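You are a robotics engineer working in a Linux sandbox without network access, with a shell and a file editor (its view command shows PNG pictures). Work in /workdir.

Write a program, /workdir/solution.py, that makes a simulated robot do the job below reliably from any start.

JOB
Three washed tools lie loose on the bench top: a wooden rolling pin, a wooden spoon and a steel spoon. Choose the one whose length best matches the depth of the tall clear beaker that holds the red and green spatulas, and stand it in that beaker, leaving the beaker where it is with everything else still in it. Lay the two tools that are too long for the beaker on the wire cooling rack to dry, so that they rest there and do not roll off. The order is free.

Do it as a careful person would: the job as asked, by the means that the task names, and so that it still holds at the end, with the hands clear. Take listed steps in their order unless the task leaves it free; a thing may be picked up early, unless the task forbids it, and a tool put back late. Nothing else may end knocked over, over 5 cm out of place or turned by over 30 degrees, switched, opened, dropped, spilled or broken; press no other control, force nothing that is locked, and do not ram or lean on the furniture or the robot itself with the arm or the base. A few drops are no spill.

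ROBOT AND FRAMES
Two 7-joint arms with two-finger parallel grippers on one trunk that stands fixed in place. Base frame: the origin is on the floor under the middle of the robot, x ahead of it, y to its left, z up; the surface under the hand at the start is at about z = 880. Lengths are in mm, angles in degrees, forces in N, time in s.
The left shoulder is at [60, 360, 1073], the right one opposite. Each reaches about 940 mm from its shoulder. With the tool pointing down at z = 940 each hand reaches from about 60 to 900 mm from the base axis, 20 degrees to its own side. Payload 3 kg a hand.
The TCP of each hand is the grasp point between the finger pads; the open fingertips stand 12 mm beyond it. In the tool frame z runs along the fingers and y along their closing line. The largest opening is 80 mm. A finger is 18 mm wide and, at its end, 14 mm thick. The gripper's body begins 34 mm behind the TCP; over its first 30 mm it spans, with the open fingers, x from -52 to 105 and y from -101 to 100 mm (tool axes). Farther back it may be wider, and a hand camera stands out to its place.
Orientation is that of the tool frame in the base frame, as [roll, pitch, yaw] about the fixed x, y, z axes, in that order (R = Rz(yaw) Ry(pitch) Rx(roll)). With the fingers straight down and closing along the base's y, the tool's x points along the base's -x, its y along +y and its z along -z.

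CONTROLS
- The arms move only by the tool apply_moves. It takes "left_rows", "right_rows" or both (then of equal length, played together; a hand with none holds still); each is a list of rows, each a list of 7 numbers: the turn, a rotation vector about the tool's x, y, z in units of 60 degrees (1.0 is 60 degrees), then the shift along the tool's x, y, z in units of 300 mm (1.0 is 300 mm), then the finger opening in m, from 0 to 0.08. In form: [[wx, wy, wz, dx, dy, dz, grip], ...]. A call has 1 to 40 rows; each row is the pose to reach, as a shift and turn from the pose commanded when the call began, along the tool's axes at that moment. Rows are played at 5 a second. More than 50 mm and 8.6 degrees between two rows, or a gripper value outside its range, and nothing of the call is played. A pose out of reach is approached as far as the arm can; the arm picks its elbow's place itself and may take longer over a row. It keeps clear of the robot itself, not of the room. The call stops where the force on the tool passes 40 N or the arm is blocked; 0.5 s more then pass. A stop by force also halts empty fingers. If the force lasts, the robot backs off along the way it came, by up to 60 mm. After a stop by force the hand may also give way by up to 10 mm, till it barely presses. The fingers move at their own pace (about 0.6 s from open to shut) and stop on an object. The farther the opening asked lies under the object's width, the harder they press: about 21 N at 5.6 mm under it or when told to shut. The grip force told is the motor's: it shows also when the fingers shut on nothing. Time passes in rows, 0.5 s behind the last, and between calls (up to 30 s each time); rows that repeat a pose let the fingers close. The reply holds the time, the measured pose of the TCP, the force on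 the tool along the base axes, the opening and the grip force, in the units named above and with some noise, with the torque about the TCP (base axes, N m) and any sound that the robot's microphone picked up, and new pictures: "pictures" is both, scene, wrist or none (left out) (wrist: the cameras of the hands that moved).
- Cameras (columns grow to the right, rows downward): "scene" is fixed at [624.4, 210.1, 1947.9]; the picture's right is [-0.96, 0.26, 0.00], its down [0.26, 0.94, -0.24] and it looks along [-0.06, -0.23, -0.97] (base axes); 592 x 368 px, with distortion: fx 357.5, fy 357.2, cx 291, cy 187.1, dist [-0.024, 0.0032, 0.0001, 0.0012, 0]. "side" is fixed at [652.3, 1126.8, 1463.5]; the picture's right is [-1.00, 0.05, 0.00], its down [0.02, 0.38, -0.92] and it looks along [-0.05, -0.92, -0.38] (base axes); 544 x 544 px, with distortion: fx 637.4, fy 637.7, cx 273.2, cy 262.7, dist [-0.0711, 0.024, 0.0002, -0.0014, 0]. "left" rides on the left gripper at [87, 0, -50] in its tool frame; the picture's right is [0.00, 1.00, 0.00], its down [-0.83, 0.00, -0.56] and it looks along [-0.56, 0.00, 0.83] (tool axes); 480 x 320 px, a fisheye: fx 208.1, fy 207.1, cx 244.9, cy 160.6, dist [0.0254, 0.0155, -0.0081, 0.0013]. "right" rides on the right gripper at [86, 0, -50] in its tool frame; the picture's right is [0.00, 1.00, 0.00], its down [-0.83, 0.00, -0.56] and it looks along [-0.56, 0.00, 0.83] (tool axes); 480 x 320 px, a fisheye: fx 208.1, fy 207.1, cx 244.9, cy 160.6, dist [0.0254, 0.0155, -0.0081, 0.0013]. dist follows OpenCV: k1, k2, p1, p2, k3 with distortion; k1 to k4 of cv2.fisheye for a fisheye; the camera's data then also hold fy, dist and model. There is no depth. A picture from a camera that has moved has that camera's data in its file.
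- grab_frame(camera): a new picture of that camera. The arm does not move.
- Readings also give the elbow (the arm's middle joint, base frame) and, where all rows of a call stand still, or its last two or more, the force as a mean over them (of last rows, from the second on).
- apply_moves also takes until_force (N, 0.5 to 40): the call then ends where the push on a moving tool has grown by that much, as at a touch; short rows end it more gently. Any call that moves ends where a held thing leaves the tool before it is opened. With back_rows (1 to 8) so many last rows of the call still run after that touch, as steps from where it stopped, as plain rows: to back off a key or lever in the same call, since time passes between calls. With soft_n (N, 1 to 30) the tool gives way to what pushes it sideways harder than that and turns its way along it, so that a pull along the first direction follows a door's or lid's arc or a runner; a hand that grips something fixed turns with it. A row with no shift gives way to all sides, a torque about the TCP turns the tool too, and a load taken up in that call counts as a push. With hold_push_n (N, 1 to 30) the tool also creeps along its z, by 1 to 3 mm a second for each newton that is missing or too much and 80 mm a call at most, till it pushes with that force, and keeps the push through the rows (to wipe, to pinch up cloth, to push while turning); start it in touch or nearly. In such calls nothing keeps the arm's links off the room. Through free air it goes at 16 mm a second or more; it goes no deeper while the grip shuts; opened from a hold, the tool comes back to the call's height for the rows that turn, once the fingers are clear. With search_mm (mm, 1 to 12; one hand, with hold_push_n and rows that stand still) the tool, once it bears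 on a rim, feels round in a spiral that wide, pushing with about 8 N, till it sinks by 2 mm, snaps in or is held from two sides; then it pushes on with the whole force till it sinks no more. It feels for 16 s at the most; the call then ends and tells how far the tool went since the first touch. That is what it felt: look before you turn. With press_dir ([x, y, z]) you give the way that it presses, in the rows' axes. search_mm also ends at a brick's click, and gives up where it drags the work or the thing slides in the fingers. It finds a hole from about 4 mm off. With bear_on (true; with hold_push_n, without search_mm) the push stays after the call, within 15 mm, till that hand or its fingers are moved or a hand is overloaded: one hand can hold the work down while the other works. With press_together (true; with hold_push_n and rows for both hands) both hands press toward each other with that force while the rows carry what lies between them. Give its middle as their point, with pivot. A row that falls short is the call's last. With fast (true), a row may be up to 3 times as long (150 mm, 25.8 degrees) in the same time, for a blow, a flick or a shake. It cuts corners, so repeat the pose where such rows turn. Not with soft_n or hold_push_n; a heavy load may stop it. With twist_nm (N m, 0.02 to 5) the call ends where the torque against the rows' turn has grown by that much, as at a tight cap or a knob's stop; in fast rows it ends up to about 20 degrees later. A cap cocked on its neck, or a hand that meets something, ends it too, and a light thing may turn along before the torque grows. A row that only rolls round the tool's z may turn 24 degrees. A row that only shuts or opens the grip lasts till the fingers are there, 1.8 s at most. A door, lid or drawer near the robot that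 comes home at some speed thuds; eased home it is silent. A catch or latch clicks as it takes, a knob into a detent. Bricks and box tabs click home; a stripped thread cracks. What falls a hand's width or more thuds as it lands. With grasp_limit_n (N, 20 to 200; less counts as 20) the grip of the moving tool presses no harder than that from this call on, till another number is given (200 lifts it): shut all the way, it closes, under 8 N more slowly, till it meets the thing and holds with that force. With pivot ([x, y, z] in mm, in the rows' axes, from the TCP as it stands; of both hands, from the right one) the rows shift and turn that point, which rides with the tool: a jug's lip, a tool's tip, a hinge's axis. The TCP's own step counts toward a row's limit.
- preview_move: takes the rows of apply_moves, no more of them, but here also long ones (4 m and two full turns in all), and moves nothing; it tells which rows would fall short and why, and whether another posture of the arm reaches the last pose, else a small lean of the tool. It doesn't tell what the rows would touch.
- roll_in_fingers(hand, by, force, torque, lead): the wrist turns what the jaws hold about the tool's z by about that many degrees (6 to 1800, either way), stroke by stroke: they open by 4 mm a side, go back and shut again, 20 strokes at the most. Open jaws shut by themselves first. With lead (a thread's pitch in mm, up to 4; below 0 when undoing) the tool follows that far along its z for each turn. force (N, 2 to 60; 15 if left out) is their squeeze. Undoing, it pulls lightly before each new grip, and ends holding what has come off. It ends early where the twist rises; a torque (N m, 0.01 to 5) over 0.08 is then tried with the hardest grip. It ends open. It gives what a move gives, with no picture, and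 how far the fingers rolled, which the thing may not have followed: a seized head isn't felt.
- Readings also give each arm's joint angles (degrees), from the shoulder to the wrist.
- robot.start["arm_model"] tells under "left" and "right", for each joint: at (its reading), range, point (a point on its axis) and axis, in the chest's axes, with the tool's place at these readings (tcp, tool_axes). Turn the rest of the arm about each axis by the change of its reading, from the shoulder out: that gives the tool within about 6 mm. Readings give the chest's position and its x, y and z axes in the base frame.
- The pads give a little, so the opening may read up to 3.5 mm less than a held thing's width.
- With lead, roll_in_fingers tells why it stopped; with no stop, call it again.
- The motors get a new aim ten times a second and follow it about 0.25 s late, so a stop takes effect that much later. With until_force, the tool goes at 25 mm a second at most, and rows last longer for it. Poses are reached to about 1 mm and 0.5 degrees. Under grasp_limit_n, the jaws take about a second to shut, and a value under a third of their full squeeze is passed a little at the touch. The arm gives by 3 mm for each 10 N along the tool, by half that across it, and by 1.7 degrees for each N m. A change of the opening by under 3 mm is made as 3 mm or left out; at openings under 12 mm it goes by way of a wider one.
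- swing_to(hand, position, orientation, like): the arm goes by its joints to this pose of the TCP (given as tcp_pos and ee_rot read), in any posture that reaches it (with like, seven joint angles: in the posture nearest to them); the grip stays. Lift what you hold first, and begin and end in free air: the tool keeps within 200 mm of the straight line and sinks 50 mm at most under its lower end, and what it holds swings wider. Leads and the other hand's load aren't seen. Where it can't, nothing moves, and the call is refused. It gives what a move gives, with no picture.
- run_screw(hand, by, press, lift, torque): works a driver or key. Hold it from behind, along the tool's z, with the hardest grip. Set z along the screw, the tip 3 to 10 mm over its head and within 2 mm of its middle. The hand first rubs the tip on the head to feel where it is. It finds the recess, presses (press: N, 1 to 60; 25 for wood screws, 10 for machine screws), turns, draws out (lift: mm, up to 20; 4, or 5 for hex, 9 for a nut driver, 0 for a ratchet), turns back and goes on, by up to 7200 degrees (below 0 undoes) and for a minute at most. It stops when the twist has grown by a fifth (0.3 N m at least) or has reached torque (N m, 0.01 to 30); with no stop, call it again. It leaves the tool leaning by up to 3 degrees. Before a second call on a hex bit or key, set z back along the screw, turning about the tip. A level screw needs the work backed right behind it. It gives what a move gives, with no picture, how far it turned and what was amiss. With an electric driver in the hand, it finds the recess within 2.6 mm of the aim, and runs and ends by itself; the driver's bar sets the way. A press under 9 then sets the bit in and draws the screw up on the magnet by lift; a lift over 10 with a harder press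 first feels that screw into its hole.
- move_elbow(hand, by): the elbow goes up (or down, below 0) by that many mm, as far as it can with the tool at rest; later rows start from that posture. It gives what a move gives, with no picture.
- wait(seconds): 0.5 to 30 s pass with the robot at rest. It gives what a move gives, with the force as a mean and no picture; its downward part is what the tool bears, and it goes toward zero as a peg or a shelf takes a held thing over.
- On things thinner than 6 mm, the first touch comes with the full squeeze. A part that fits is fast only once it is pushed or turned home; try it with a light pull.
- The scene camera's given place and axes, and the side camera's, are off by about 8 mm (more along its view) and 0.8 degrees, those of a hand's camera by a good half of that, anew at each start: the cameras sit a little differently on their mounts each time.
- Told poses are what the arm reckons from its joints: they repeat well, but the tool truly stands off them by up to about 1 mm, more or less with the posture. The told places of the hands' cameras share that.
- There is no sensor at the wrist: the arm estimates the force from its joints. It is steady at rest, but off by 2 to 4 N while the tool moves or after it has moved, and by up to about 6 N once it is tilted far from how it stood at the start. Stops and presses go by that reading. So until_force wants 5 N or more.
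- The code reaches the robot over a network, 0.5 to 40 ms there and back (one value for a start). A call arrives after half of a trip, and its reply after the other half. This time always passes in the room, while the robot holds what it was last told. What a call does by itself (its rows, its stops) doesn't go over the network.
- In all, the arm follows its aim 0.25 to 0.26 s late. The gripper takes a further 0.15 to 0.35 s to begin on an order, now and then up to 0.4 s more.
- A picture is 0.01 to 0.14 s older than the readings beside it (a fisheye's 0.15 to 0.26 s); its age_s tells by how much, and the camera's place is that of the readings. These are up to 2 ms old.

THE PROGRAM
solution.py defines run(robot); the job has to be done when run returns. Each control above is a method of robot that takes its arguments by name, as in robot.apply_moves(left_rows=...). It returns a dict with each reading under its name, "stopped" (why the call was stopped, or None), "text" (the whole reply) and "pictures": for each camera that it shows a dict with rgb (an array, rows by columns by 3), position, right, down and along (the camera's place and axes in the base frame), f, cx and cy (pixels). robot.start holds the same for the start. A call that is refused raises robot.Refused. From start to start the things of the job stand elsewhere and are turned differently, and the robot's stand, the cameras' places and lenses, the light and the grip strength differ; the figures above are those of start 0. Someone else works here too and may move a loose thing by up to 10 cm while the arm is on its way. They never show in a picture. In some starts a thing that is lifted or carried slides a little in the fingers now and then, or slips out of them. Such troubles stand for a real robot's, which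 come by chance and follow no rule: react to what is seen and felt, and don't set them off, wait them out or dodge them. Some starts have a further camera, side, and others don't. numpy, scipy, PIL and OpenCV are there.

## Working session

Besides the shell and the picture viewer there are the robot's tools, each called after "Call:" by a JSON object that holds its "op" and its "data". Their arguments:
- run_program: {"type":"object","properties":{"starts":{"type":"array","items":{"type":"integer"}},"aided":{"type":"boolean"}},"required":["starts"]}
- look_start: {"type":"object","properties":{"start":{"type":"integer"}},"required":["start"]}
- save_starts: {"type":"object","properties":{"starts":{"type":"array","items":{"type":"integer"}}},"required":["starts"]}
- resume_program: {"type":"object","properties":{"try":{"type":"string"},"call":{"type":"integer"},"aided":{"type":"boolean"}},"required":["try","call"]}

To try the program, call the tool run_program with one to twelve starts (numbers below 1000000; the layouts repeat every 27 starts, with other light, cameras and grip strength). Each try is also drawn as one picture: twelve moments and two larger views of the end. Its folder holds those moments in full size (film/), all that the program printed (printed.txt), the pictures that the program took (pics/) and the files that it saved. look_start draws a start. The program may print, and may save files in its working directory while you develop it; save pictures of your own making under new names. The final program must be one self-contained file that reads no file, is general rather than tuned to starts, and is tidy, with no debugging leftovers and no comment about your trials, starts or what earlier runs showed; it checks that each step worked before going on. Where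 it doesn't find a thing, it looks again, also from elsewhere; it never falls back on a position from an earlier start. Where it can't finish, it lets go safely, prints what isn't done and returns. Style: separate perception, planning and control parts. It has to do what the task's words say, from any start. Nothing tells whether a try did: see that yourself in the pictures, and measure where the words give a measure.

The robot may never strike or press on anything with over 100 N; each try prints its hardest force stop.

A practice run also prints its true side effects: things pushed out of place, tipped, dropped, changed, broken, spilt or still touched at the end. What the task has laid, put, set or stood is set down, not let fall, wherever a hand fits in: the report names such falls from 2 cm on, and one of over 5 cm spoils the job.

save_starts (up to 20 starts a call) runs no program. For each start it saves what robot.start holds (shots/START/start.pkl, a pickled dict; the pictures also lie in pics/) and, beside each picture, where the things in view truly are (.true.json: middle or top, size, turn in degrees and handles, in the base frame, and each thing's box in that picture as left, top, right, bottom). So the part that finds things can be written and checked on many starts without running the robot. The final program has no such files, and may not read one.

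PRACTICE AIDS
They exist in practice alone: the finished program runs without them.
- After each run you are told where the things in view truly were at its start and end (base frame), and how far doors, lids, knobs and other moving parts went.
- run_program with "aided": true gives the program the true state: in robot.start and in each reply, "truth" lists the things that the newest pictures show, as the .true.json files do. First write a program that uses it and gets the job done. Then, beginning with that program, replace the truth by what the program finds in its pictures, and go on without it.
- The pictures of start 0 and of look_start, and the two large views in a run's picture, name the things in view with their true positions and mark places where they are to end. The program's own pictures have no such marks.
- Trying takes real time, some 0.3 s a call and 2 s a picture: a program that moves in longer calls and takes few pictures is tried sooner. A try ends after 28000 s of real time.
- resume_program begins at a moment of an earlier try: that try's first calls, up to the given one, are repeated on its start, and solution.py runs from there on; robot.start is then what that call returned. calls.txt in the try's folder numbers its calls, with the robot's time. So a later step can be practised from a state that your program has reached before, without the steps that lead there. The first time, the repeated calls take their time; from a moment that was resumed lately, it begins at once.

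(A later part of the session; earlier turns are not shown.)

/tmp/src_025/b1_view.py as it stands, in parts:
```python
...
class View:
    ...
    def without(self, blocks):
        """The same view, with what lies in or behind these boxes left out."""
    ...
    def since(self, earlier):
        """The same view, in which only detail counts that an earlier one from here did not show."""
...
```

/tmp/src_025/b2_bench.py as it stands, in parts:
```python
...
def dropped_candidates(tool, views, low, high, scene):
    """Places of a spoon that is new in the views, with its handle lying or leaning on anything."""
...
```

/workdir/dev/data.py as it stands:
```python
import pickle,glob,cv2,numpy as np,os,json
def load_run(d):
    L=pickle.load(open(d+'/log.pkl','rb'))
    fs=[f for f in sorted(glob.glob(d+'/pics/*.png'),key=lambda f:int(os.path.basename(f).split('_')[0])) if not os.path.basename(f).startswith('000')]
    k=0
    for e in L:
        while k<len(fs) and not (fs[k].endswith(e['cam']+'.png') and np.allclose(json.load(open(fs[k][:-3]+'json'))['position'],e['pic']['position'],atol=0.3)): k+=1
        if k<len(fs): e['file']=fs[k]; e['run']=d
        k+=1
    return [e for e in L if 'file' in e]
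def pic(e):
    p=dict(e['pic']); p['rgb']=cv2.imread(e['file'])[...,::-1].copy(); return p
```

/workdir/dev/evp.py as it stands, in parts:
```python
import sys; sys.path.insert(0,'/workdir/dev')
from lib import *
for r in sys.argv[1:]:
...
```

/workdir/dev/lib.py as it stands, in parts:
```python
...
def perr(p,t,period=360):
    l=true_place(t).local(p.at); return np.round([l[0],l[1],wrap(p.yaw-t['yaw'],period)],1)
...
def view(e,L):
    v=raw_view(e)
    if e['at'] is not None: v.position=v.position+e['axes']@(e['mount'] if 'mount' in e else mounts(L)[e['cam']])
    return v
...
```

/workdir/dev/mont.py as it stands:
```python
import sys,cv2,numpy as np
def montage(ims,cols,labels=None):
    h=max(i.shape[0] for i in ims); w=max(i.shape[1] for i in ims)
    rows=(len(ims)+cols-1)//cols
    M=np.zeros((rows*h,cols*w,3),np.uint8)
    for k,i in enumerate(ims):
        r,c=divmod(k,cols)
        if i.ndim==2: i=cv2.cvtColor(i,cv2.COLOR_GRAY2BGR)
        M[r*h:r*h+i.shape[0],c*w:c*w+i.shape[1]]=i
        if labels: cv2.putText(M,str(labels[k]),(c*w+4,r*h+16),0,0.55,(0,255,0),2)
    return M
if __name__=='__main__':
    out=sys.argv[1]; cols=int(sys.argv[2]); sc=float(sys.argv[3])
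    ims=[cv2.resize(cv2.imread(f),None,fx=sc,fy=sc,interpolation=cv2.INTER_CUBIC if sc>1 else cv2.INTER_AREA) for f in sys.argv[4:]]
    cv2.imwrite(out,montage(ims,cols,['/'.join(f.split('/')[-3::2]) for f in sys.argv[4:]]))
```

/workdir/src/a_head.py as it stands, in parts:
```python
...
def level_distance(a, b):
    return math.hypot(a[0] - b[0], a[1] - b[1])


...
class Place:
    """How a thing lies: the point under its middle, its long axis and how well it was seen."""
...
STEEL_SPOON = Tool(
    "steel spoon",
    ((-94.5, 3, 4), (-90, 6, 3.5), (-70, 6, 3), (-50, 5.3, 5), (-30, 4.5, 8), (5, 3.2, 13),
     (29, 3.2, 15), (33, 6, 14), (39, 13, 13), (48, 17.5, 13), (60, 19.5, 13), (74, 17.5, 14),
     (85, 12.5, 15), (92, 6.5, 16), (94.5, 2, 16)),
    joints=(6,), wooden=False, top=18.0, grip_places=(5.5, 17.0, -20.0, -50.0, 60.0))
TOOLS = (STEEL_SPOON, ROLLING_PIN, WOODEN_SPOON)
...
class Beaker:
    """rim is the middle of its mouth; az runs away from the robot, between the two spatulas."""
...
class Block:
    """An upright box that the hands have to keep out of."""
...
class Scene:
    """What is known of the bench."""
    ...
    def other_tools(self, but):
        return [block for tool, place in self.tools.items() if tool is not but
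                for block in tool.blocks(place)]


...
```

Call:
{"op": "run_program", "data": {"starts": [6,7,8,10,13,14,20,3,9,33,34,1], "aided": true}}

```text
start 6: the program ran to its end; ended at 121 s after 77 calls; force stops 0; side effects: none; picture: runs/030_start6/film.png
truly, at the start (base frame, mm): spoon middle [562.0, -113.0, 889.0], turned -112.0 degrees; beaker top [890.0, 253.0, 884.0], turned -90.0 degrees; rolling pin middle [436.0, -392.0, 908.0], turned -18.0 degrees; rack top [790.0, -170.0, 898.0], turned -90.0 degrees; wooden spoon middle [297.0, -113.0, 888.0], turned -117.0 degrees; raw croissant middle [476.0, 164.0, 907.0]; raw croissant middle [686.0, 148.0, 908.0]; raw croissant middle [573.0, 271.0, 908.0]; large baking tray middle [486.0, 289.0, 893.0], turned 1.0 degrees; stiff baking liner middle [486.0, 289.0, 882.0], turned 1.0 degrees; raw croissant middle [410.0, 295.0, 909.0]; raw croissant middle [503.0, 410.0, 907.0]; spatula middle [866.0, 285.0, 1008.0], turned -60.0 degrees; raw croissant middle [664.0, 414.0, 911.0]; spatula middle [911.0, 220.0, 1008.0], turned 122.0 degrees; tool beaker middle [890.0, 253.0, 966.0], turned -90.0 degrees
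truly, at the end (base frame, mm): spoon middle [634.0, 54.0, 889.0], turned -6.0 degrees; beaker top [890.0, 253.0, 884.0], turned -90.0 degrees; rolling pin middle [436.0, -392.0, 908.0], turned -18.0 degrees; rack top [790.0, -170.0, 898.0], turned -90.0 degrees; wooden spoon middle [297.0, -113.0, 888.0], turned -117.0 degrees; cooling rack middle [790.0, -170.0, 889.0], turned -90.0 degrees; raw croissant middle [573.0, 271.0, 908.0]; raw croissant middle [503.0, 410.0, 907.0]; raw croissant middle [476.0, 164.0, 907.0]; large baking tray middle [486.0, 289.0, 893.0], turned 1.0 degrees; raw croissant middle [410.0, 295.0, 909.0]; stiff baking liner middle [486.0, 289.0, 882.0], turned 1.0 degrees; raw croissant middle [664.0, 414.0, 911.0]; raw croissant middle [686.0, 148.0, 908.0]; spatula middle [866.0, 285.0, 1008.0], turned -60.0 degrees
reach True [28, 55, 55, 33] 32
share 0.47 tip [740, -14, 965] 52 [16, 44, 43, 72, -92, 103, 111] lies [633, -14, 889] -6.0 7

start 7: the program ran to its end; ended at 167 s after 110 calls; force stops 0; side effects: none; picture: runs/030_start7/film.png
truly, at the start (base frame, mm): spoon middle [450.0, -45.0, 889.0], turned -90.0 degrees; beaker top [890.0, 253.0, 884.0], turned -90.0 degrees; rolling pin middle [548.0, -395.0, 908.0], turned -98.0 degrees; rack top [846.0, -220.0, 898.0], turned -96.0 degrees; wooden spoon middle [336.0, -209.0, 888.0], turned 103.0 degrees; raw croissant middle [686.0, 148.0, 908.0]; spatula middle [866.0, 285.0, 1008.0], turned -60.0 degrees; raw croissant middle [573.0, 271.0, 908.0]; spatula middle [911.0, 220.0, 1008.0], turned 122.0 degrees; tool beaker middle [890.0, 253.0, 966.0], turned -90.0 degrees; raw croissant middle [476.0, 164.0, 907.0]; bowl scraper middle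 [891.0, 252.0, 938.0], turned 32.0 degrees; large baking tray middle [486.0, 289.0, 893.0], turned 1.0 degrees; stiff baking liner middle [486.0, 289.0, 882.0], turned 1.0 degrees; raw croissant middle [664.0, 414.0, 911.0]; raw croissant middle [410.0, 295.0, 909.0]
truly, at the end (base frame, mm): spoon middle [591.0, -25.0, 889.0], turned 15.0 degrees; beaker top [890.0, 253.0, 884.0], turned -90.0 degrees; rolling pin middle [548.0, -395.0, 908.0], turned -98.0 degrees; rack top [846.0, -220.0, 898.0], turned -96.0 degrees; wooden spoon middle [336.0, -209.0, 888.0], turned 103.0 degrees; raw croissant middle [573.0, 271.0, 908.0]; cooling rack middle [846.0, -220.0, 889.0], turned -96.0 degrees; raw croissant middle [503.0, 410.0, 907.0]; raw croissant middle [476.0, 164.0, 907.0]; large baking tray middle [486.0, 289.0, 893.0], turned 1.0 degrees; raw croissant middle [410.0, 295.0, 909.0]; stiff baking liner middle [486.0, 289.0, 882.0], turned 1.0 degrees; raw croissant middle [664.0, 414.0, 911.0]; raw croissant middle [686.0, 148.0, 908.0]; spatula middle [866.0, 285.0, 1008.0], turned -60.0 degrees
Setback: the steel spoon is not where it seemed to be
reach True [28, 55, 55, 35] 32
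share 0.43 tip [715, -40, 967] 46 [-86, -63, 100, 85, -6, 58, 84] lies [590, -93, 889] 15.0 4

start 8: the program ran to its end; ended at 124 s after 78 calls; force stops 0; side effects: none; picture: runs/030_start8/film.png
truly, at the start (base frame, mm): spoon middle [600.0, -86.0, 889.0], turned -168.0 degrees; beaker top [940.0, 253.0, 884.0], turned -90.0 degrees; rolling pin middle [421.0, -417.0, 908.0], turned 24.0 degrees; rack top [840.0, -170.0, 898.0], turned -90.0 degrees; wooden spoon middle [450.0, -112.0, 888.0], turned -90.0 degrees; baking ring middle [385.0, 663.0, 912.0], turned -90.0 degrees; raw cinnamon swirl middle [385.0, 662.0, 904.0]; raw croissant middle [341.0, 438.0, 908.0]; baking ring middle [430.0, 766.0, 912.0], turned -90.0 degrees; raw cinnamon swirl middle [430.0, 767.0, 901.0]; baking tray middle [372.0, 761.0, 893.0], turned -90.0 degrees; stiff baking liner middle [372.0, 761.0, 882.0], turned -90.0 degrees; raw croissant middle [553.0, 410.0, 907.0]; raw chocolate roll middle [646.0, 674.0, 908.0]; baking ring middle [355.0, 856.0, 912.0], turned -90.0 degrees; raw cinnamon swirl middle [356.0, 856.0, 903.0]
truly, at the end (base frame, mm): spoon middle [741.0, 83.0, 902.0], turned 18.0 degrees; beaker top [940.0, 253.0, 884.0], turned -90.0 degrees; rolling pin middle [421.0, -417.0, 908.0], turned 24.0 degrees; rack top [840.0, -170.0, 898.0], turned -90.0 degrees; wooden spoon middle [450.0, -112.0, 888.0], turned -90.0 degrees; raw croissant middle [623.0, 271.0, 908.0]; cooling rack middle [840.0, -170.0, 889.0], turned -90.0 degrees; raw croissant middle [460.0, 295.0, 909.0]; raw croissant middle [526.0, 164.0, 907.0]; large baking tray middle [536.0, 289.0, 893.0], turned 1.0 degrees; raw croissant middle [553.0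, 410.0, 907.0]; stiff baking liner middle [536.0, 289.0, 882.0], turned 1.0 degrees; raw croissant middle [714.0, 414.0, 911.0]; raw croissant middle [736.0, 148.0, 908.0]
reach True [28, 51, 44, 30] 33
share 0.66 tip [784, 26, 1015] 48 [-111, -75, 90, 59, 16, 64, 69] lies [691, 15, 902] 18.0 11

start 10: the program ran to its end; ended at 161 s after 105 calls; force stops 0; side effects: none; picture: runs/030_start10/film.png
truly, at the start (base frame, mm): spoon middle [400.0, -50.0, 889.0], turned 161.0 degrees; beaker top [890.0, 253.0, 884.0], turned -90.0 degrees; rolling pin middle [455.0, -353.0, 908.0], turned -90.0 degrees; rack top [758.0, -204.0, 898.0], turned 161.0 degrees; wooden spoon middle [235.0, -178.0, 888.0], turned -84.0 degrees; raw croissant middle [476.0, 164.0, 907.0]; raw croissant middle [410.0, 294.0, 909.0]; large baking tray middle [487.0, 289.0, 893.0], turned 1.0 degrees; stiff baking liner middle [487.0, 289.0, 882.0], turned 1.0 degrees; raw croissant middle [573.0, 271.0, 908.0]; raw croissant middle [686.0, 148.0, 908.0]; cooling rack middle [758.0, -204.0, 889.0], turned 161.0 degrees; raw croissant middle [292.0, 438.0, 908.0]
truly, at the end (base frame, mm): spoon middle [571.0, -15.0, 889.0], turned 27.0 degrees; beaker top [890.0, 253.0, 884.0], turned -90.0 degrees; rolling pin middle [455.0, -353.0, 908.0], turned -90.0 degrees; rack top [758.0, -204.0, 898.0], turned 161.0 degrees; wooden spoon middle [235.0, -178.0, 888.0], turned -84.0 degrees; cooling rack middle [758.0, -204.0, 889.0], turned 161.0 degrees; raw croissant middle [573.0, 271.0, 908.0]; raw croissant middle [503.0, 410.0, 907.0]; raw croissant middle [476.0, 164.0, 907.0]; large baking tray middle [487.0, 289.0, 893.0], turned 1.0 degrees; raw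 croissant middle [410.0, 294.0, 909.0]; stiff baking liner middle [487.0, 289.0, 882.0], turned 1.0 degrees; raw croissant middle [665.0, 414.0, 911.0]; raw croissant middle [686.0, 148.0, 908.0]; spatula middle [866.0, 285.0, 1008.0], turned -60.0 degrees
Setback: 61.3 hand_over the held thing left the tool
reach True [28, 55, 51, 32] 32
share 0.37 tip [691, -65, 966] 40 [24, 30, 31, 87, -83, 88, 114] lies [569, -83, 889] 27.0 0

start 13: the program ran to its end; ended at 120 s after 77 calls; force stops 0; side effects: none; picture: runs/030_start13/film.png
truly, at the start (base frame, mm): spoon middle [546.0, -194.0, 889.0], turned -93.0 degrees; beaker top [890.0, 203.0, 884.0], turned -90.0 degrees; rolling pin middle [386.0, -473.0, 908.0], turned -158.0 degrees; rack top [814.0, -233.0, 898.0], turned -89.0 degrees; wooden spoon middle [380.0, -194.0, 888.0], turned 64.0 degrees; raw croissant middle [476.0, 114.0, 907.0]; raw croissant middle [686.0, 98.0, 908.0]; raw croissant middle [573.0, 221.0, 908.0]; large baking tray middle [486.0, 239.0, 893.0], turned 1.0 degrees; stiff baking liner middle [486.0, 239.0, 882.0], turned 1.0 degrees; raw croissant middle [410.0, 245.0, 909.0]; raw croissant middle [503.0, 360.0, 907.0]; raw croissant middle [664.0, 364.0, 911.0]; spatula middle [866.0, 235.0, 1008.0], turned -60.0 degrees; tool beaker middle [890.0, 203.0, 966.0], turned -90.0 degrees; spatula middle [911.0, 170.0, 1008.0], turned 122.0 degrees
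truly, at the end (base frame, mm): spoon middle [652.0, -48.0, 889.0], turned 35.0 degrees; beaker top [890.0, 203.0, 884.0], turned -90.0 degrees; rolling pin middle [386.0, -473.0, 908.0], turned -158.0 degrees; rack top [814.0, -233.0, 898.0], turned -89.0 degrees; wooden spoon middle [380.0, -194.0, 888.0], turned 64.0 degrees; cooling rack middle [814.0, -233.0, 889.0], turned -89.0 degrees; raw croissant middle [573.0, 221.0, 908.0]; raw croissant middle [503.0, 360.0, 907.0]; raw croissant middle [476.0, 114.0, 907.0]; large baking tray middle [486.0, 239.0, 893.0], turned 1.0 degrees; raw croissant middle [410.0, 245.0, 909.0]; stiff baking liner middle [486.0, 239.0, 882.0], turned 1.0 degrees; raw croissant middle [664.0, 364.0, 911.0]; raw croissant middle [686.0, 98.0, 908.0]; spatula middle [866.0, 235.0, 1008.0], turned -60.0 degrees
reach True [28, 51, 44, 35] 32
share 0.42 tip [725, -36, 965] 43 [26, 42, 34, 70, -88, 95, 109] lies [650, -66, 889] 35.0 0

start 14: the program ran to its end; ended at 116 s after 75 calls; force stops 0; side effects: none; picture: runs/030_start14/film.png
truly, at the start (base frame, mm): spoon middle [286.0, -113.0, 889.0], turned -57.0 degrees; beaker top [890.0, 253.0, 884.0], turned -90.0 degrees; rolling pin middle [455.0, -353.0, 908.0], turned -90.0 degrees; rack top [739.0, -321.0, 898.0], turned 4.0 degrees; wooden spoon middle [400.0, -112.0, 888.0], turned -90.0 degrees; raw croissant middle [476.0, 164.0, 907.0]; cooling rack middle [739.0, -321.0, 889.0], turned 4.0 degrees; raw croissant middle [410.0, 295.0, 909.0]; large baking tray middle [486.0, 289.0, 893.0], turned 1.0 degrees; stiff baking liner middle [486.0, 289.0, 882.0], turned 1.0 degrees; raw croissant middle [573.0, 271.0, 908.0]
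truly, at the end (base frame, mm): spoon middle [678.0, -39.0, 889.0], turned 50.0 degrees; beaker top [890.0, 253.0, 884.0], turned -90.0 degrees; rolling pin middle [455.0, -353.0, 908.0], turned -90.0 degrees; rack top [739.0, -321.0, 898.0], turned 4.0 degrees; wooden spoon middle [400.0, -112.0, 888.0], turned -90.0 degrees; cooling rack middle [739.0, -321.0, 889.0], turned 4.0 degrees; raw croissant middle [573.0, 271.0, 908.0]; raw croissant middle [503.0, 410.0, 907.0]; raw croissant middle [476.0, 164.0, 907.0]; large baking tray middle [486.0, 289.0, 893.0], turned 1.0 degrees; raw croissant middle [410.0, 295.0, 909.0]; stiff baking liner middle [486.0, 289.0, 882.0], turned 1.0 degrees; raw croissant middle [664.0, 414.0, 911.0]; raw croissant middle [686.0, 148.0, 908.0]; spatula middle [866.0, 285.0, 1008.0], turned -60.0 degrees
reach True [28, 55, 51, 38] 31
share 0.53 tip [765, 3, 966] 55 [26, 42, 23, 66, -81, 96, 109] lies [680, -110, 889] 50.0 17

start 20: the program ran to its end; ended at 121 s after 84 calls; force stops 0; side effects: none; picture: runs/030_start20/film.png
truly, at the start (base frame, mm): spoon middle [450.0, 155.0, 889.0], turned -90.0 degrees; beaker top [890.0, 453.0, 884.0], turned -90.0 degrees; rolling pin middle [595.0, -242.0, 908.0], turned -178.0 degrees; rack top [723.0, -20.0, 898.0], turned 176.0 degrees; wooden spoon middle [291.0, -41.0, 888.0], turned -124.0 degrees; raw croissant middle [476.0, 364.0, 907.0]; raw croissant middle [686.0, 348.0, 908.0]; cooling rack middle [723.0, -20.0, 889.0], turned 176.0 degrees; raw croissant middle [573.0, 471.0, 908.0]; large baking tray middle [487.0, 489.0, 893.0], turned 1.0 degrees; stiff baking liner middle [487.0, 489.0, 882.0], turned 1.0 degrees; raw croissant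 middle [410.0, 494.0, 909.0]; spatula middle [866.0, 485.0, 1008.0], turned -60.0 degrees; mouldy bun middle [924.0, -301.0, 898.0]; spatula middle [911.0, 420.0, 1008.0], turned 122.0 degrees; raw croissant middle [503.0, 610.0, 907.0]
truly, at the end (base frame, mm): spoon middle [705.0, 262.0, 902.0], turned 34.0 degrees; beaker top [890.0, 453.0, 884.0], turned -90.0 degrees; rolling pin middle [595.0, -242.0, 908.0], turned -178.0 degrees; rack top [723.0, -20.0, 898.0], turned 176.0 degrees; wooden spoon middle [291.0, -41.0, 888.0], turned -124.0 degrees; cooling rack middle [723.0, -20.0, 889.0], turned 176.0 degrees; raw croissant middle [573.0, 471.0, 908.0]; raw croissant middle [476.0, 364.0, 907.0]; raw croissant middle [503.0, 610.0, 907.0]; large baking tray middle [487.0, 489.0, 893.0], turned 1.0 degrees; raw croissant middle [410.0, 494.0, 909.0]; stiff baking liner middle [487.0, 489.0, 882.0], turned 1.0 degrees; raw croissant middle [665.0, 614.0, 911.0]; raw croissant middle [686.0, 348.0, 908.0]; spatula middle [866.0, 485.0, 1008.0], turned -60.0 degrees
reach True [28, 55, 55, 37] 32
share 0.63 tip [791, 29, 1031] 55 [-101, -70, 86, 95, 15, 44, 61] lies [703, -4, 902] 34.0 10

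start 3: the program ran to its end; ended at 119 s after 77 calls; force stops 0; side effects: none; picture: runs/030_start3/film.png
truly, at the start (base frame, mm): spoon middle [450.0, 55.0, 889.0], turned -90.0 degrees; beaker top [890.0, 353.0, 884.0], turned -90.0 degrees; rolling pin middle [455.0, -253.0, 908.0], turned -90.0 degrees; rack top [754.0, -123.0, 898.0], turned -73.0 degrees; wooden spoon middle [400.0, -12.0, 888.0], turned -90.0 degrees; raw croissant middle [686.0, 248.0, 908.0]; raw croissant middle [476.0, 264.0, 907.0]; raw croissant middle [573.0, 371.0, 908.0]; large baking tray middle [486.0, 389.0, 893.0], turned 1.0 degrees; stiff baking liner middle [486.0, 389.0, 882.0], turned 1.0 degrees; spatula middle [866.0, 385.0, 1008.0], turned -60.0 degrees; raw croissant middle [410.0, 395.0, 909.0]; spatula middle [911.0, 320.0, 1008.0], turned 122.0 degrees; tool beaker middle [890.0, 353.0, 966.0], turned -90.0 degrees; bowl scraper middle [891.0, 352.0, 938.0], turned 32.0 degrees; raw croissant middle [664.0, 514.0, 911.0]
truly, at the end (base frame, mm): spoon middle [628.0, 96.0, 889.0], turned 30.0 degrees; beaker top [890.0, 353.0, 884.0], turned -90.0 degrees; rolling pin middle [455.0, -253.0, 908.0], turned -90.0 degrees; rack top [754.0, -123.0, 898.0], turned -73.0 degrees; wooden spoon middle [400.0, -12.0, 888.0], turned -90.0 degrees; cooling rack middle [754.0, -123.0, 889.0], turned -73.0 degrees; raw croissant middle [573.0, 371.0, 908.0]; raw croissant middle [476.0, 264.0, 907.0]; raw croissant middle [503.0, 510.0, 907.0]; large baking tray middle [486.0, 389.0, 893.0], turned 1.0 degrees; raw croissant middle [410.0, 395.0, 909.0]; stiff baking liner middle [486.0, 389.0, 882.0], turned 1.0 degrees; raw croissant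 middle [664.0, 514.0, 911.0]; raw croissant middle [686.0, 248.0, 908.0]; spatula middle [866.0, 385.0, 1008.0], turned -60.0 degrees
reach True [28, 55, 55, 37] 31
share 0.48 tip [741, -16, 966] 49 [-88, -60, 97, 99, -9, 47, 83] lies [625, -67, 889] 30.0 14

start 9: the program ran to its end; ended at 168 s after 108 calls; force stops 0; side effects: none; picture: runs/030_start9/film.png
truly, at the start (base frame, mm): spoon middle [574.0, -130.0, 889.0], turned -166.0 degrees; beaker top [940.0, 203.0, 884.0], turned -90.0 degrees; rolling pin middle [543.0, -559.0, 908.0], turned -174.0 degrees; rack top [840.0, -220.0, 898.0], turned -90.0 degrees; wooden spoon middle [404.0, -159.0, 888.0], turned 80.0 degrees; raw croissant middle [736.0, 98.0, 908.0]; raw croissant middle [526.0, 114.0, 907.0]; raw croissant middle [623.0, 221.0, 908.0]; large baking tray middle [537.0, 239.0, 893.0], turned 1.0 degrees; stiff baking liner middle [537.0, 239.0, 882.0], turned 1.0 degrees; raw croissant middle [460.0, 244.0, 909.0]; spatula middle [916.0, 235.0, 1008.0], turned -60.0 degrees; raw croissant middle [553.0, 360.0, 907.0]; raw croissant middle [715.0, 364.0, 911.0]; spatula middle [961.0, 170.0, 1008.0], turned 122.0 degrees; tool beaker middle [940.0, 203.0, 966.0], turned -90.0 degrees
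truly, at the end (base frame, mm): spoon middle [605.0, -61.0, 890.0], turned 20.0 degrees; beaker top [940.0, 203.0, 884.0], turned -90.0 degrees; rolling pin middle [543.0, -559.0, 908.0], turned -174.0 degrees; rack top [840.0, -220.0, 898.0], turned -90.0 degrees; wooden spoon middle [404.0, -159.0, 888.0], turned 80.0 degrees; raw croissant middle [623.0, 221.0, 908.0]; cooling rack middle [840.0, -220.0, 889.0], turned -90.0 degrees; raw croissant middle [460.0, 244.0, 909.0]; raw croissant middle [526.0, 114.0, 907.0]; large baking tray middle [537.0, 239.0, 893.0], turned 1.0 degrees; raw croissant middle [553.0, 360.0, 907.0]; stiff baking liner middle [537.0, 239.0, 882.0], turned 1.0 degrees; raw croissant middle [715.0, 364.0, 911.0]; raw croissant middle [736.0, 98.0, 908.0]
Setback: 70.2 hand_over the held thing left the tool
reach True [28, 43, 36, 26] 33
share 0.39 tip [675, -62, 966] 34 [22, 40, 39, 76, -93, 89, 108] lies [556, -75, 890] 20.0 177

start 33: the program ran to its end; ended at 120 s after 77 calls; force stops 0; side effects: none; picture: runs/030_start33/film.png
truly, at the start (base frame, mm): spoon middle [562.0, -113.0, 889.0], turned -112.0 degrees; beaker top [890.0, 253.0, 884.0], turned -90.0 degrees; rolling pin middle [436.0, -392.0, 908.0], turned -18.0 degrees; rack top [790.0, -170.0, 898.0], turned -90.0 degrees; wooden spoon middle [297.0, -113.0, 888.0], turned -117.0 degrees; raw croissant middle [686.0, 148.0, 908.0]; raw croissant middle [573.0, 271.0, 908.0]; raw croissant middle [476.0, 164.0, 907.0]; large baking tray middle [486.0, 289.0, 893.0], turned 1.0 degrees; stiff baking liner middle [486.0, 289.0, 882.0], turned 1.0 degrees; spatula middle [866.0, 285.0, 1008.0], turned -60.0 degrees; raw croissant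 middle [410.0, 295.0, 909.0]; spatula middle [911.0, 220.0, 1008.0], turned 122.0 degrees; tool beaker middle [890.0, 253.0, 966.0], turned -90.0 degrees; raw croissant middle [664.0, 414.0, 911.0]; raw croissant middle [503.0, 410.0, 907.0]
truly, at the end (base frame, mm): spoon middle [746.0, 66.0, 903.0], turned 55.0 degrees; beaker top [890.0, 253.0, 884.0], turned -90.0 degrees; rolling pin middle [436.0, -392.0, 908.0], turned -18.0 degrees; rack top [790.0, -170.0, 898.0], turned -90.0 degrees; wooden spoon middle [297.0, -113.0, 888.0], turned -117.0 degrees; cooling rack middle [790.0, -170.0, 889.0], turned -90.0 degrees; raw croissant middle [573.0, 271.0, 908.0]; raw croissant middle [503.0, 410.0, 907.0]; large baking tray middle [486.0, 289.0, 893.0], turned 1.0 degrees; raw croissant middle [476.0, 164.0, 907.0]; raw croissant middle [410.0, 295.0, 909.0]; stiff baking liner middle [486.0, 289.0, 882.0], turned 1.0 degrees; raw croissant middle [664.0, 414.0, 911.0]; raw croissant middle [686.0, 148.0, 908.0]; spatula middle [866.0, 285.0, 1008.0], turned -60.0 degrees
reach True [28, 55, 55, 33] 32
share 0.61 tip [773, 16, 1013] 55 [-104, -59, 108, 67, -12, 70, 84] lies [747, -6, 903] 55.0 11

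start 34: the program ran to its end; ended at 120 s after 77 calls; force stops 0; side effects: none; picture: runs/030_start34/film.png
truly, at the start (base frame, mm): spoon middle [450.0, -45.0, 889.0], turned -90.0 degrees; beaker top [890.0, 253.0, 884.0], turned -90.0 degrees; rolling pin middle [548.0, -395.0, 908.0], turned -98.0 degrees; rack top [846.0, -220.0, 898.0], turned -96.0 degrees; wooden spoon middle [336.0, -209.0, 888.0], turned 103.0 degrees; raw croissant middle [686.0, 148.0, 908.0]; raw croissant middle [476.0, 164.0, 907.0]; raw croissant middle [573.0, 271.0, 908.0]; spatula middle [866.0, 285.0, 1008.0], turned -60.0 degrees; spatula middle [911.0, 220.0, 1008.0], turned 122.0 degrees; tool beaker middle [890.0, 253.0, 966.0], turned -90.0 degrees; large baking tray middle [486.0, 289.0, 893.0], turned 1.0 degrees; stiff baking liner middle [486.0, 289.0, 882.0], turned 1.0 degrees; bowl scraper middle [891.0, 252.0, 938.0], turned 32.0 degrees; raw croissant middle [410.0, 295.0, 909.0]
truly, at the end (base frame, mm): spoon middle [615.0, -24.0, 889.0], turned 27.0 degrees; beaker top [890.0, 253.0, 884.0], turned -90.0 degrees; rolling pin middle [548.0, -395.0, 908.0], turned -98.0 degrees; rack top [846.0, -220.0, 898.0], turned -96.0 degrees; wooden spoon middle [336.0, -209.0, 888.0], turned 103.0 degrees; raw croissant middle [573.0, 271.0, 908.0]; cooling rack middle [846.0, -220.0, 889.0], turned -96.0 degrees; raw croissant middle [476.0, 164.0, 907.0]; raw croissant middle [503.0, 410.0, 907.0]; large baking tray middle [486.0, 289.0, 893.0], turned 1.0 degrees; raw croissant middle [410.0, 295.0, 909.0]; stiff baking liner middle [486.0, 289.0, 882.0], turned 1.0 degrees; raw croissant middle [686.0, 148.0, 908.0]; raw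 croissant middle [664.0, 414.0, 911.0]; spatula middle [866.0, 285.0, 1008.0], turned -60.0 degrees
reach True [28, 55, 51, 29] 33
share 0.44 tip [725, -30, 965] 49 [17, 41, 42, 75, -91, 100, 112] lies [612, -86, 889] 27.0 17

start 1: the program ran to its end; ended at 172 s after 114 calls; force stops 0; side effects: none; picture: runs/030_start1/film.png
truly, at the start (base frame, mm): spoon middle [340.0, -125.0, 889.0], turned 91.0 degrees; beaker top [890.0, 203.0, 884.0], turned -90.0 degrees; rolling pin middle [415.0, -410.0, 908.0], turned 6.0 degrees; rack top [790.0, -220.0, 898.0], turned -90.0 degrees; wooden spoon middle [388.0, -288.0, 888.0], turned 177.0 degrees; raw croissant middle [476.0, 114.0, 907.0]; raw croissant middle [686.0, 98.0, 908.0]; raw croissant middle [573.0, 221.0, 908.0]; raw croissant middle [410.0, 245.0, 909.0]; large baking tray middle [486.0, 239.0, 893.0], turned 1.0 degrees; stiff baking liner middle [486.0, 239.0, 882.0], turned 1.0 degrees; raw croissant middle [503.0, 360.0, 907.0]
truly, at the end (base frame, mm): spoon middle [704.0, 12.0, 902.0], turned 42.0 degrees; beaker top [890.0, 203.0, 884.0], turned -90.0 degrees; rolling pin middle [415.0, -410.0, 908.0], turned 6.0 degrees; rack top [790.0, -220.0, 898.0], turned -90.0 degrees; wooden spoon middle [388.0, -288.0, 888.0], turned 177.0 degrees; cooling rack middle [790.0, -220.0, 889.0], turned -90.0 degrees; raw croissant middle [573.0, 221.0, 908.0]; raw croissant middle [503.0, 360.0, 907.0]; large baking tray middle [486.0, 239.0, 893.0], turned 1.0 degrees; raw croissant middle [476.0, 114.0, 907.0]; raw croissant middle [410.0, 245.0, 909.0]; stiff baking liner middle [486.0, 239.0, 882.0], turned 1.0 degrees; raw croissant middle [664.0, 364.0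, 911.0]; raw croissant middle [686.0, 98.0, 908.0]; spatula middle [866.0, 235.0, 1008.0], turned -60.0 degrees
reach True [28, 55, 47, 34] 31
share 0.65 tip [792, 28, 1031] 51 [28, 47, 25, 51, -86, 96, 98] lies [708, -11, 902] 42.0 11
```

```bash
cd /workdir && cat > dev/evf.py <<'E'
import sys; sys.path.insert(0,'/workdir/dev')
from lib import *
def load(d):
    L=load_run(d); st=pickle.load(open(d+'/state.pkl','rb')); sc=Scene()
    P=lambda p:Place(p['at'],p['yaw'],p['pitch'],p['score'])
    sc.trays=[Block(P(b['place']),b['length'],b['width'],b['top']) for b in st['trays']]; sc.rack=P(st['rack']); sc.beaker=Beaker(**st['beaker'])
    sc.tools={t:P(st['tools'][t.name]) for t in TOOLS if t.wooden and t.name in st['tools']}
    W=[i for i,e in enumerate(L) if e['tag']=='_wayviews']
    before=[view(L[i],L) for i in range(W[-6],W[-6]+6)]; after=[view(L[i],L) for i in range(W[-3],W[-3]+6)]
    return sc,before,after,L[-1]['T']['spoon'],st['at']
CASES=sorted(d for d in _g.glob('/workdir/runs/0[23]*') if __import__('os').path.exists(d+'/state.pkl'))
E
sed -i 's/^from lib import \*/from lib import *\nimport glob as _g/' dev/evf.py
cat > /tmp/e1.py <<'E'
import sys; sys.path.insert(0,'/workdir/dev')
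from evf import *
from multiprocessing import Pool
def one(d):
    sc,B,A,t,at=load(d); out=d[-11:]+' T %s %s %s '%(np.round(np.array(t['centre'])-(0,sc.left_edge,0)).astype(int).tolist(),t['yaw'],t['tilt'])
    for name,I in(('far',(3,4,5)),('near',(0,1,2)),('all',range(6))):
        o=sc.other_tools(STEEL_SPOON); t0=time.process_time()
        V=[A[i].since(B[i]).without(o) for i in I]; e=sc.left_edge
        C=sorted(dropped_candidates(STEEL_SPOON,V,(300.,e-520),(1000.,e+260),sc),key=lambda p:-p.score)
        p=C[0]; far=[c.score for c in C if level_distance(c.at,p.at)>40]
        out+='| %s %.2f/%.2f %s '%(name,p.score,max(far,default=0),np.round(perr(p,t)).astype(int).tolist())
    return out
with Pool(2) as p:
    for o in p.imap(one,CASES): print(o,flush=True)
E
OMP_NUM_THREADS=1 python3 /tmp/e1.py
```

```text
029_start10 T [796, 73, 903] 30.0 16 | far 0.48/0.24 [-7, 3, -3] | near 0.50/0.32 [-10, 0, 1] | all 0.49/0.19 [-10, 1, 1] 
029_start13 T [631, 25, 906] -62.0 15 | far 0.51/0.24 [6, -4, -3] | near 0.51/0.37 [-2, -1, 0] | all 0.49/0.26 [-2, -1, 0] 
029_start14 T [686, 37, 893] 5.0 40 | far 0.35/0.28 [-2, 2, 7] | near 0.40/0.25 [3, 2, -3] | all 0.38/0.21 [4, 1, -3] 
029_start20 T [710, 76, 935] -6.0 38 | far 0.38/0.31 [-3, 36, -28] | near 0.40/0.38 [-381, -12, -36] | all 0.39/0.25 [-5, -1, -1] 
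/029_start3 T [650, 42, 892] -3.0 23 | far 0.31/0.29 [2, 6, 3] | near 0.34/0.25 [1, -5, -4] | all 0.33/0.25 [-4, -6, -5] 
029_start30 T [686, 42, 893] 5.0 40 | far 0.35/0.27 [4, 2, -6] | near 0.39/0.24 [-2, 1, -3] | all 0.36/0.20 [4, 0, -4] 
029_start33 T [799, 160, 903] -40.0 12 | far 0.38/0.21 [-1, -10, -7] | near 0.51/0.42 [445, -456, -1] | all 0.41/0.24 [-2, -3, -6] 
029_start34 T [705, 72, 935] -21.0 38 | far 0.39/0.24 [-4, -6, -1] | near 0.43/0.34 [294, -434, -53] | all 0.32/0.19 [-2, -30, 23] 
/029_start6 T [515, -80, 889] -13.0 0 | far 0.46/0.24 [4, -2, -1] | near 0.55/0.43 [-1, -2, 0] | all 0.52/0.22 [0, -2, 0] 
/029_start7 T [579, -34, 889] -4.0 14 | far 0.50/0.21 [2, -2, -1] | near 0.49/0.45 [-2, -1, 1] | all 0.47/0.19 [-1, -2, 1] 
/030_start1 T [704, -11, 902] 42.0 11 | far 0.40/0.27 [0, 23, -29] | near 0.47/0.36 [-14, 7, 3] | all 0.44/0.28 [-15, 7, 3] 
030_start10 T [571, -83, 889] 27.0 0 | far 0.51/0.00 [-1, 0, -2] | near 0.62/0.40 [-2, 1, -1] | all 0.59/0.26 [-2, 1, -1] 
030_start13 T [652, -66, 889] 35.0 0 | far 0.45/0.21 [2, -4, 1] | near 0.56/0.49 [-57, -448, -87] | all 0.47/0.23 [2, 4, 0] 
030_start14 T [678, -110, 889] 50.0 17 | far 0.39/0.27 [-1, -2, -3] | near 0.52/0.25 [3, 7, -1] | all 0.47/0.21 [3, 7, -1] 
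030_start20 T [705, -4, 902] 34.0 10 | far 0.45/0.37 [-2, -1, -174] | near 0.47/0.00 [-8, 6, 0] | all 0.44/0.00 [-8, 6, 0] 
/030_start3 T [628, -67, 889] 30.0 14 | far 0.47/0.00 [5, 2, 2] | near 0.55/0.26 [-1, 1, -1] | all 0.53/0.25 [-1, 1, 0] 
030_start33 T [746, -6, 903] 55.0 11 | far 0.43/0.00 [-30, -2, 2] | near 0.55/0.42 [-303, -359, -120] | all 0.40/0.00 [-15, 9, 9] 
030_start34 T [615, -86, 889] 27.0 17 | far 0.54/0.23 [-4, -5, -2] | near 0.53/0.48 [-4, 0, 0] | all 0.50/0.27 [-1, -1, -1] 
/030_start6 T [634, -14, 889] -6.0 7 | far 0.43/0.28 [7, -1, 0] | near 0.47/0.39 [263, -418, -49] | all 0.39/0.19 [6, 0, -1] 
/030_start7 T [591, -93, 889] 15.0 4 | far 0.46/0.28 [0, -3, -1] | near 0.59/0.53 [-2, 2, -2] | all 0.54/0.28 [-2, 2, -2] 
/030_start8 T [741, 15, 902] 18.0 11 | far 0.38/0.32 [-10, -25, 5] | near 0.42/0.36 [-3, 4, 5] | all 0.40/0.21 [-3, 4, 5] 
/030_start9 T [605, -75, 890] 20.0 177 | far 0.45/0.25 [-11, -15, 2] | near 0.59/0.41 [-2, 3, 6] | all 0.55/0.00 [-3, 2, 6] 
```

```bash
cd /workdir && ls && wc -l src/*.py && cat dev/build.sh && ls dev
```

```text
dev
pics
runs
shots
solution.py
src
start0
trace.txt
  296 src/a_head.py
  253 src/b1_view.py
  247 src/b2_bench.py
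  103 src/b3_beaker.py
  130 src/b4_eyes.py
  486 src/c_plan.py
  513 src/d_control.py
 2028 total
cd /workdir; cat src/a_head.py src/b1_view.py src/b2_bench.py src/b3_beaker.py src/b4_eyes.py src/c_plan.py src/d_control.py > solution.py
for x in "$@"; do cat dev/$x.py >> solution.py; done
python3 -c "import ast;ast.parse(open('solution.py').read())"; python3 -m pyflakes solution.py 2>/dev/null | head
aid.py
base.py
build.sh
cam.py
d_control_old.txt
data.py
drop.py
elb.py
evd.py
evf.py
evn.py
evp.py
evr.py
evs.py
ex1.py
ex2.py
ex3.py
ex4.py
fail.py
fall.py
fing.py
inhand.py
kin.py
lay.py
lib.py
log.py
mont.py
peek.py
pics.py
rep.py
sub.py
summ.py
tr.sh
trace.py
```

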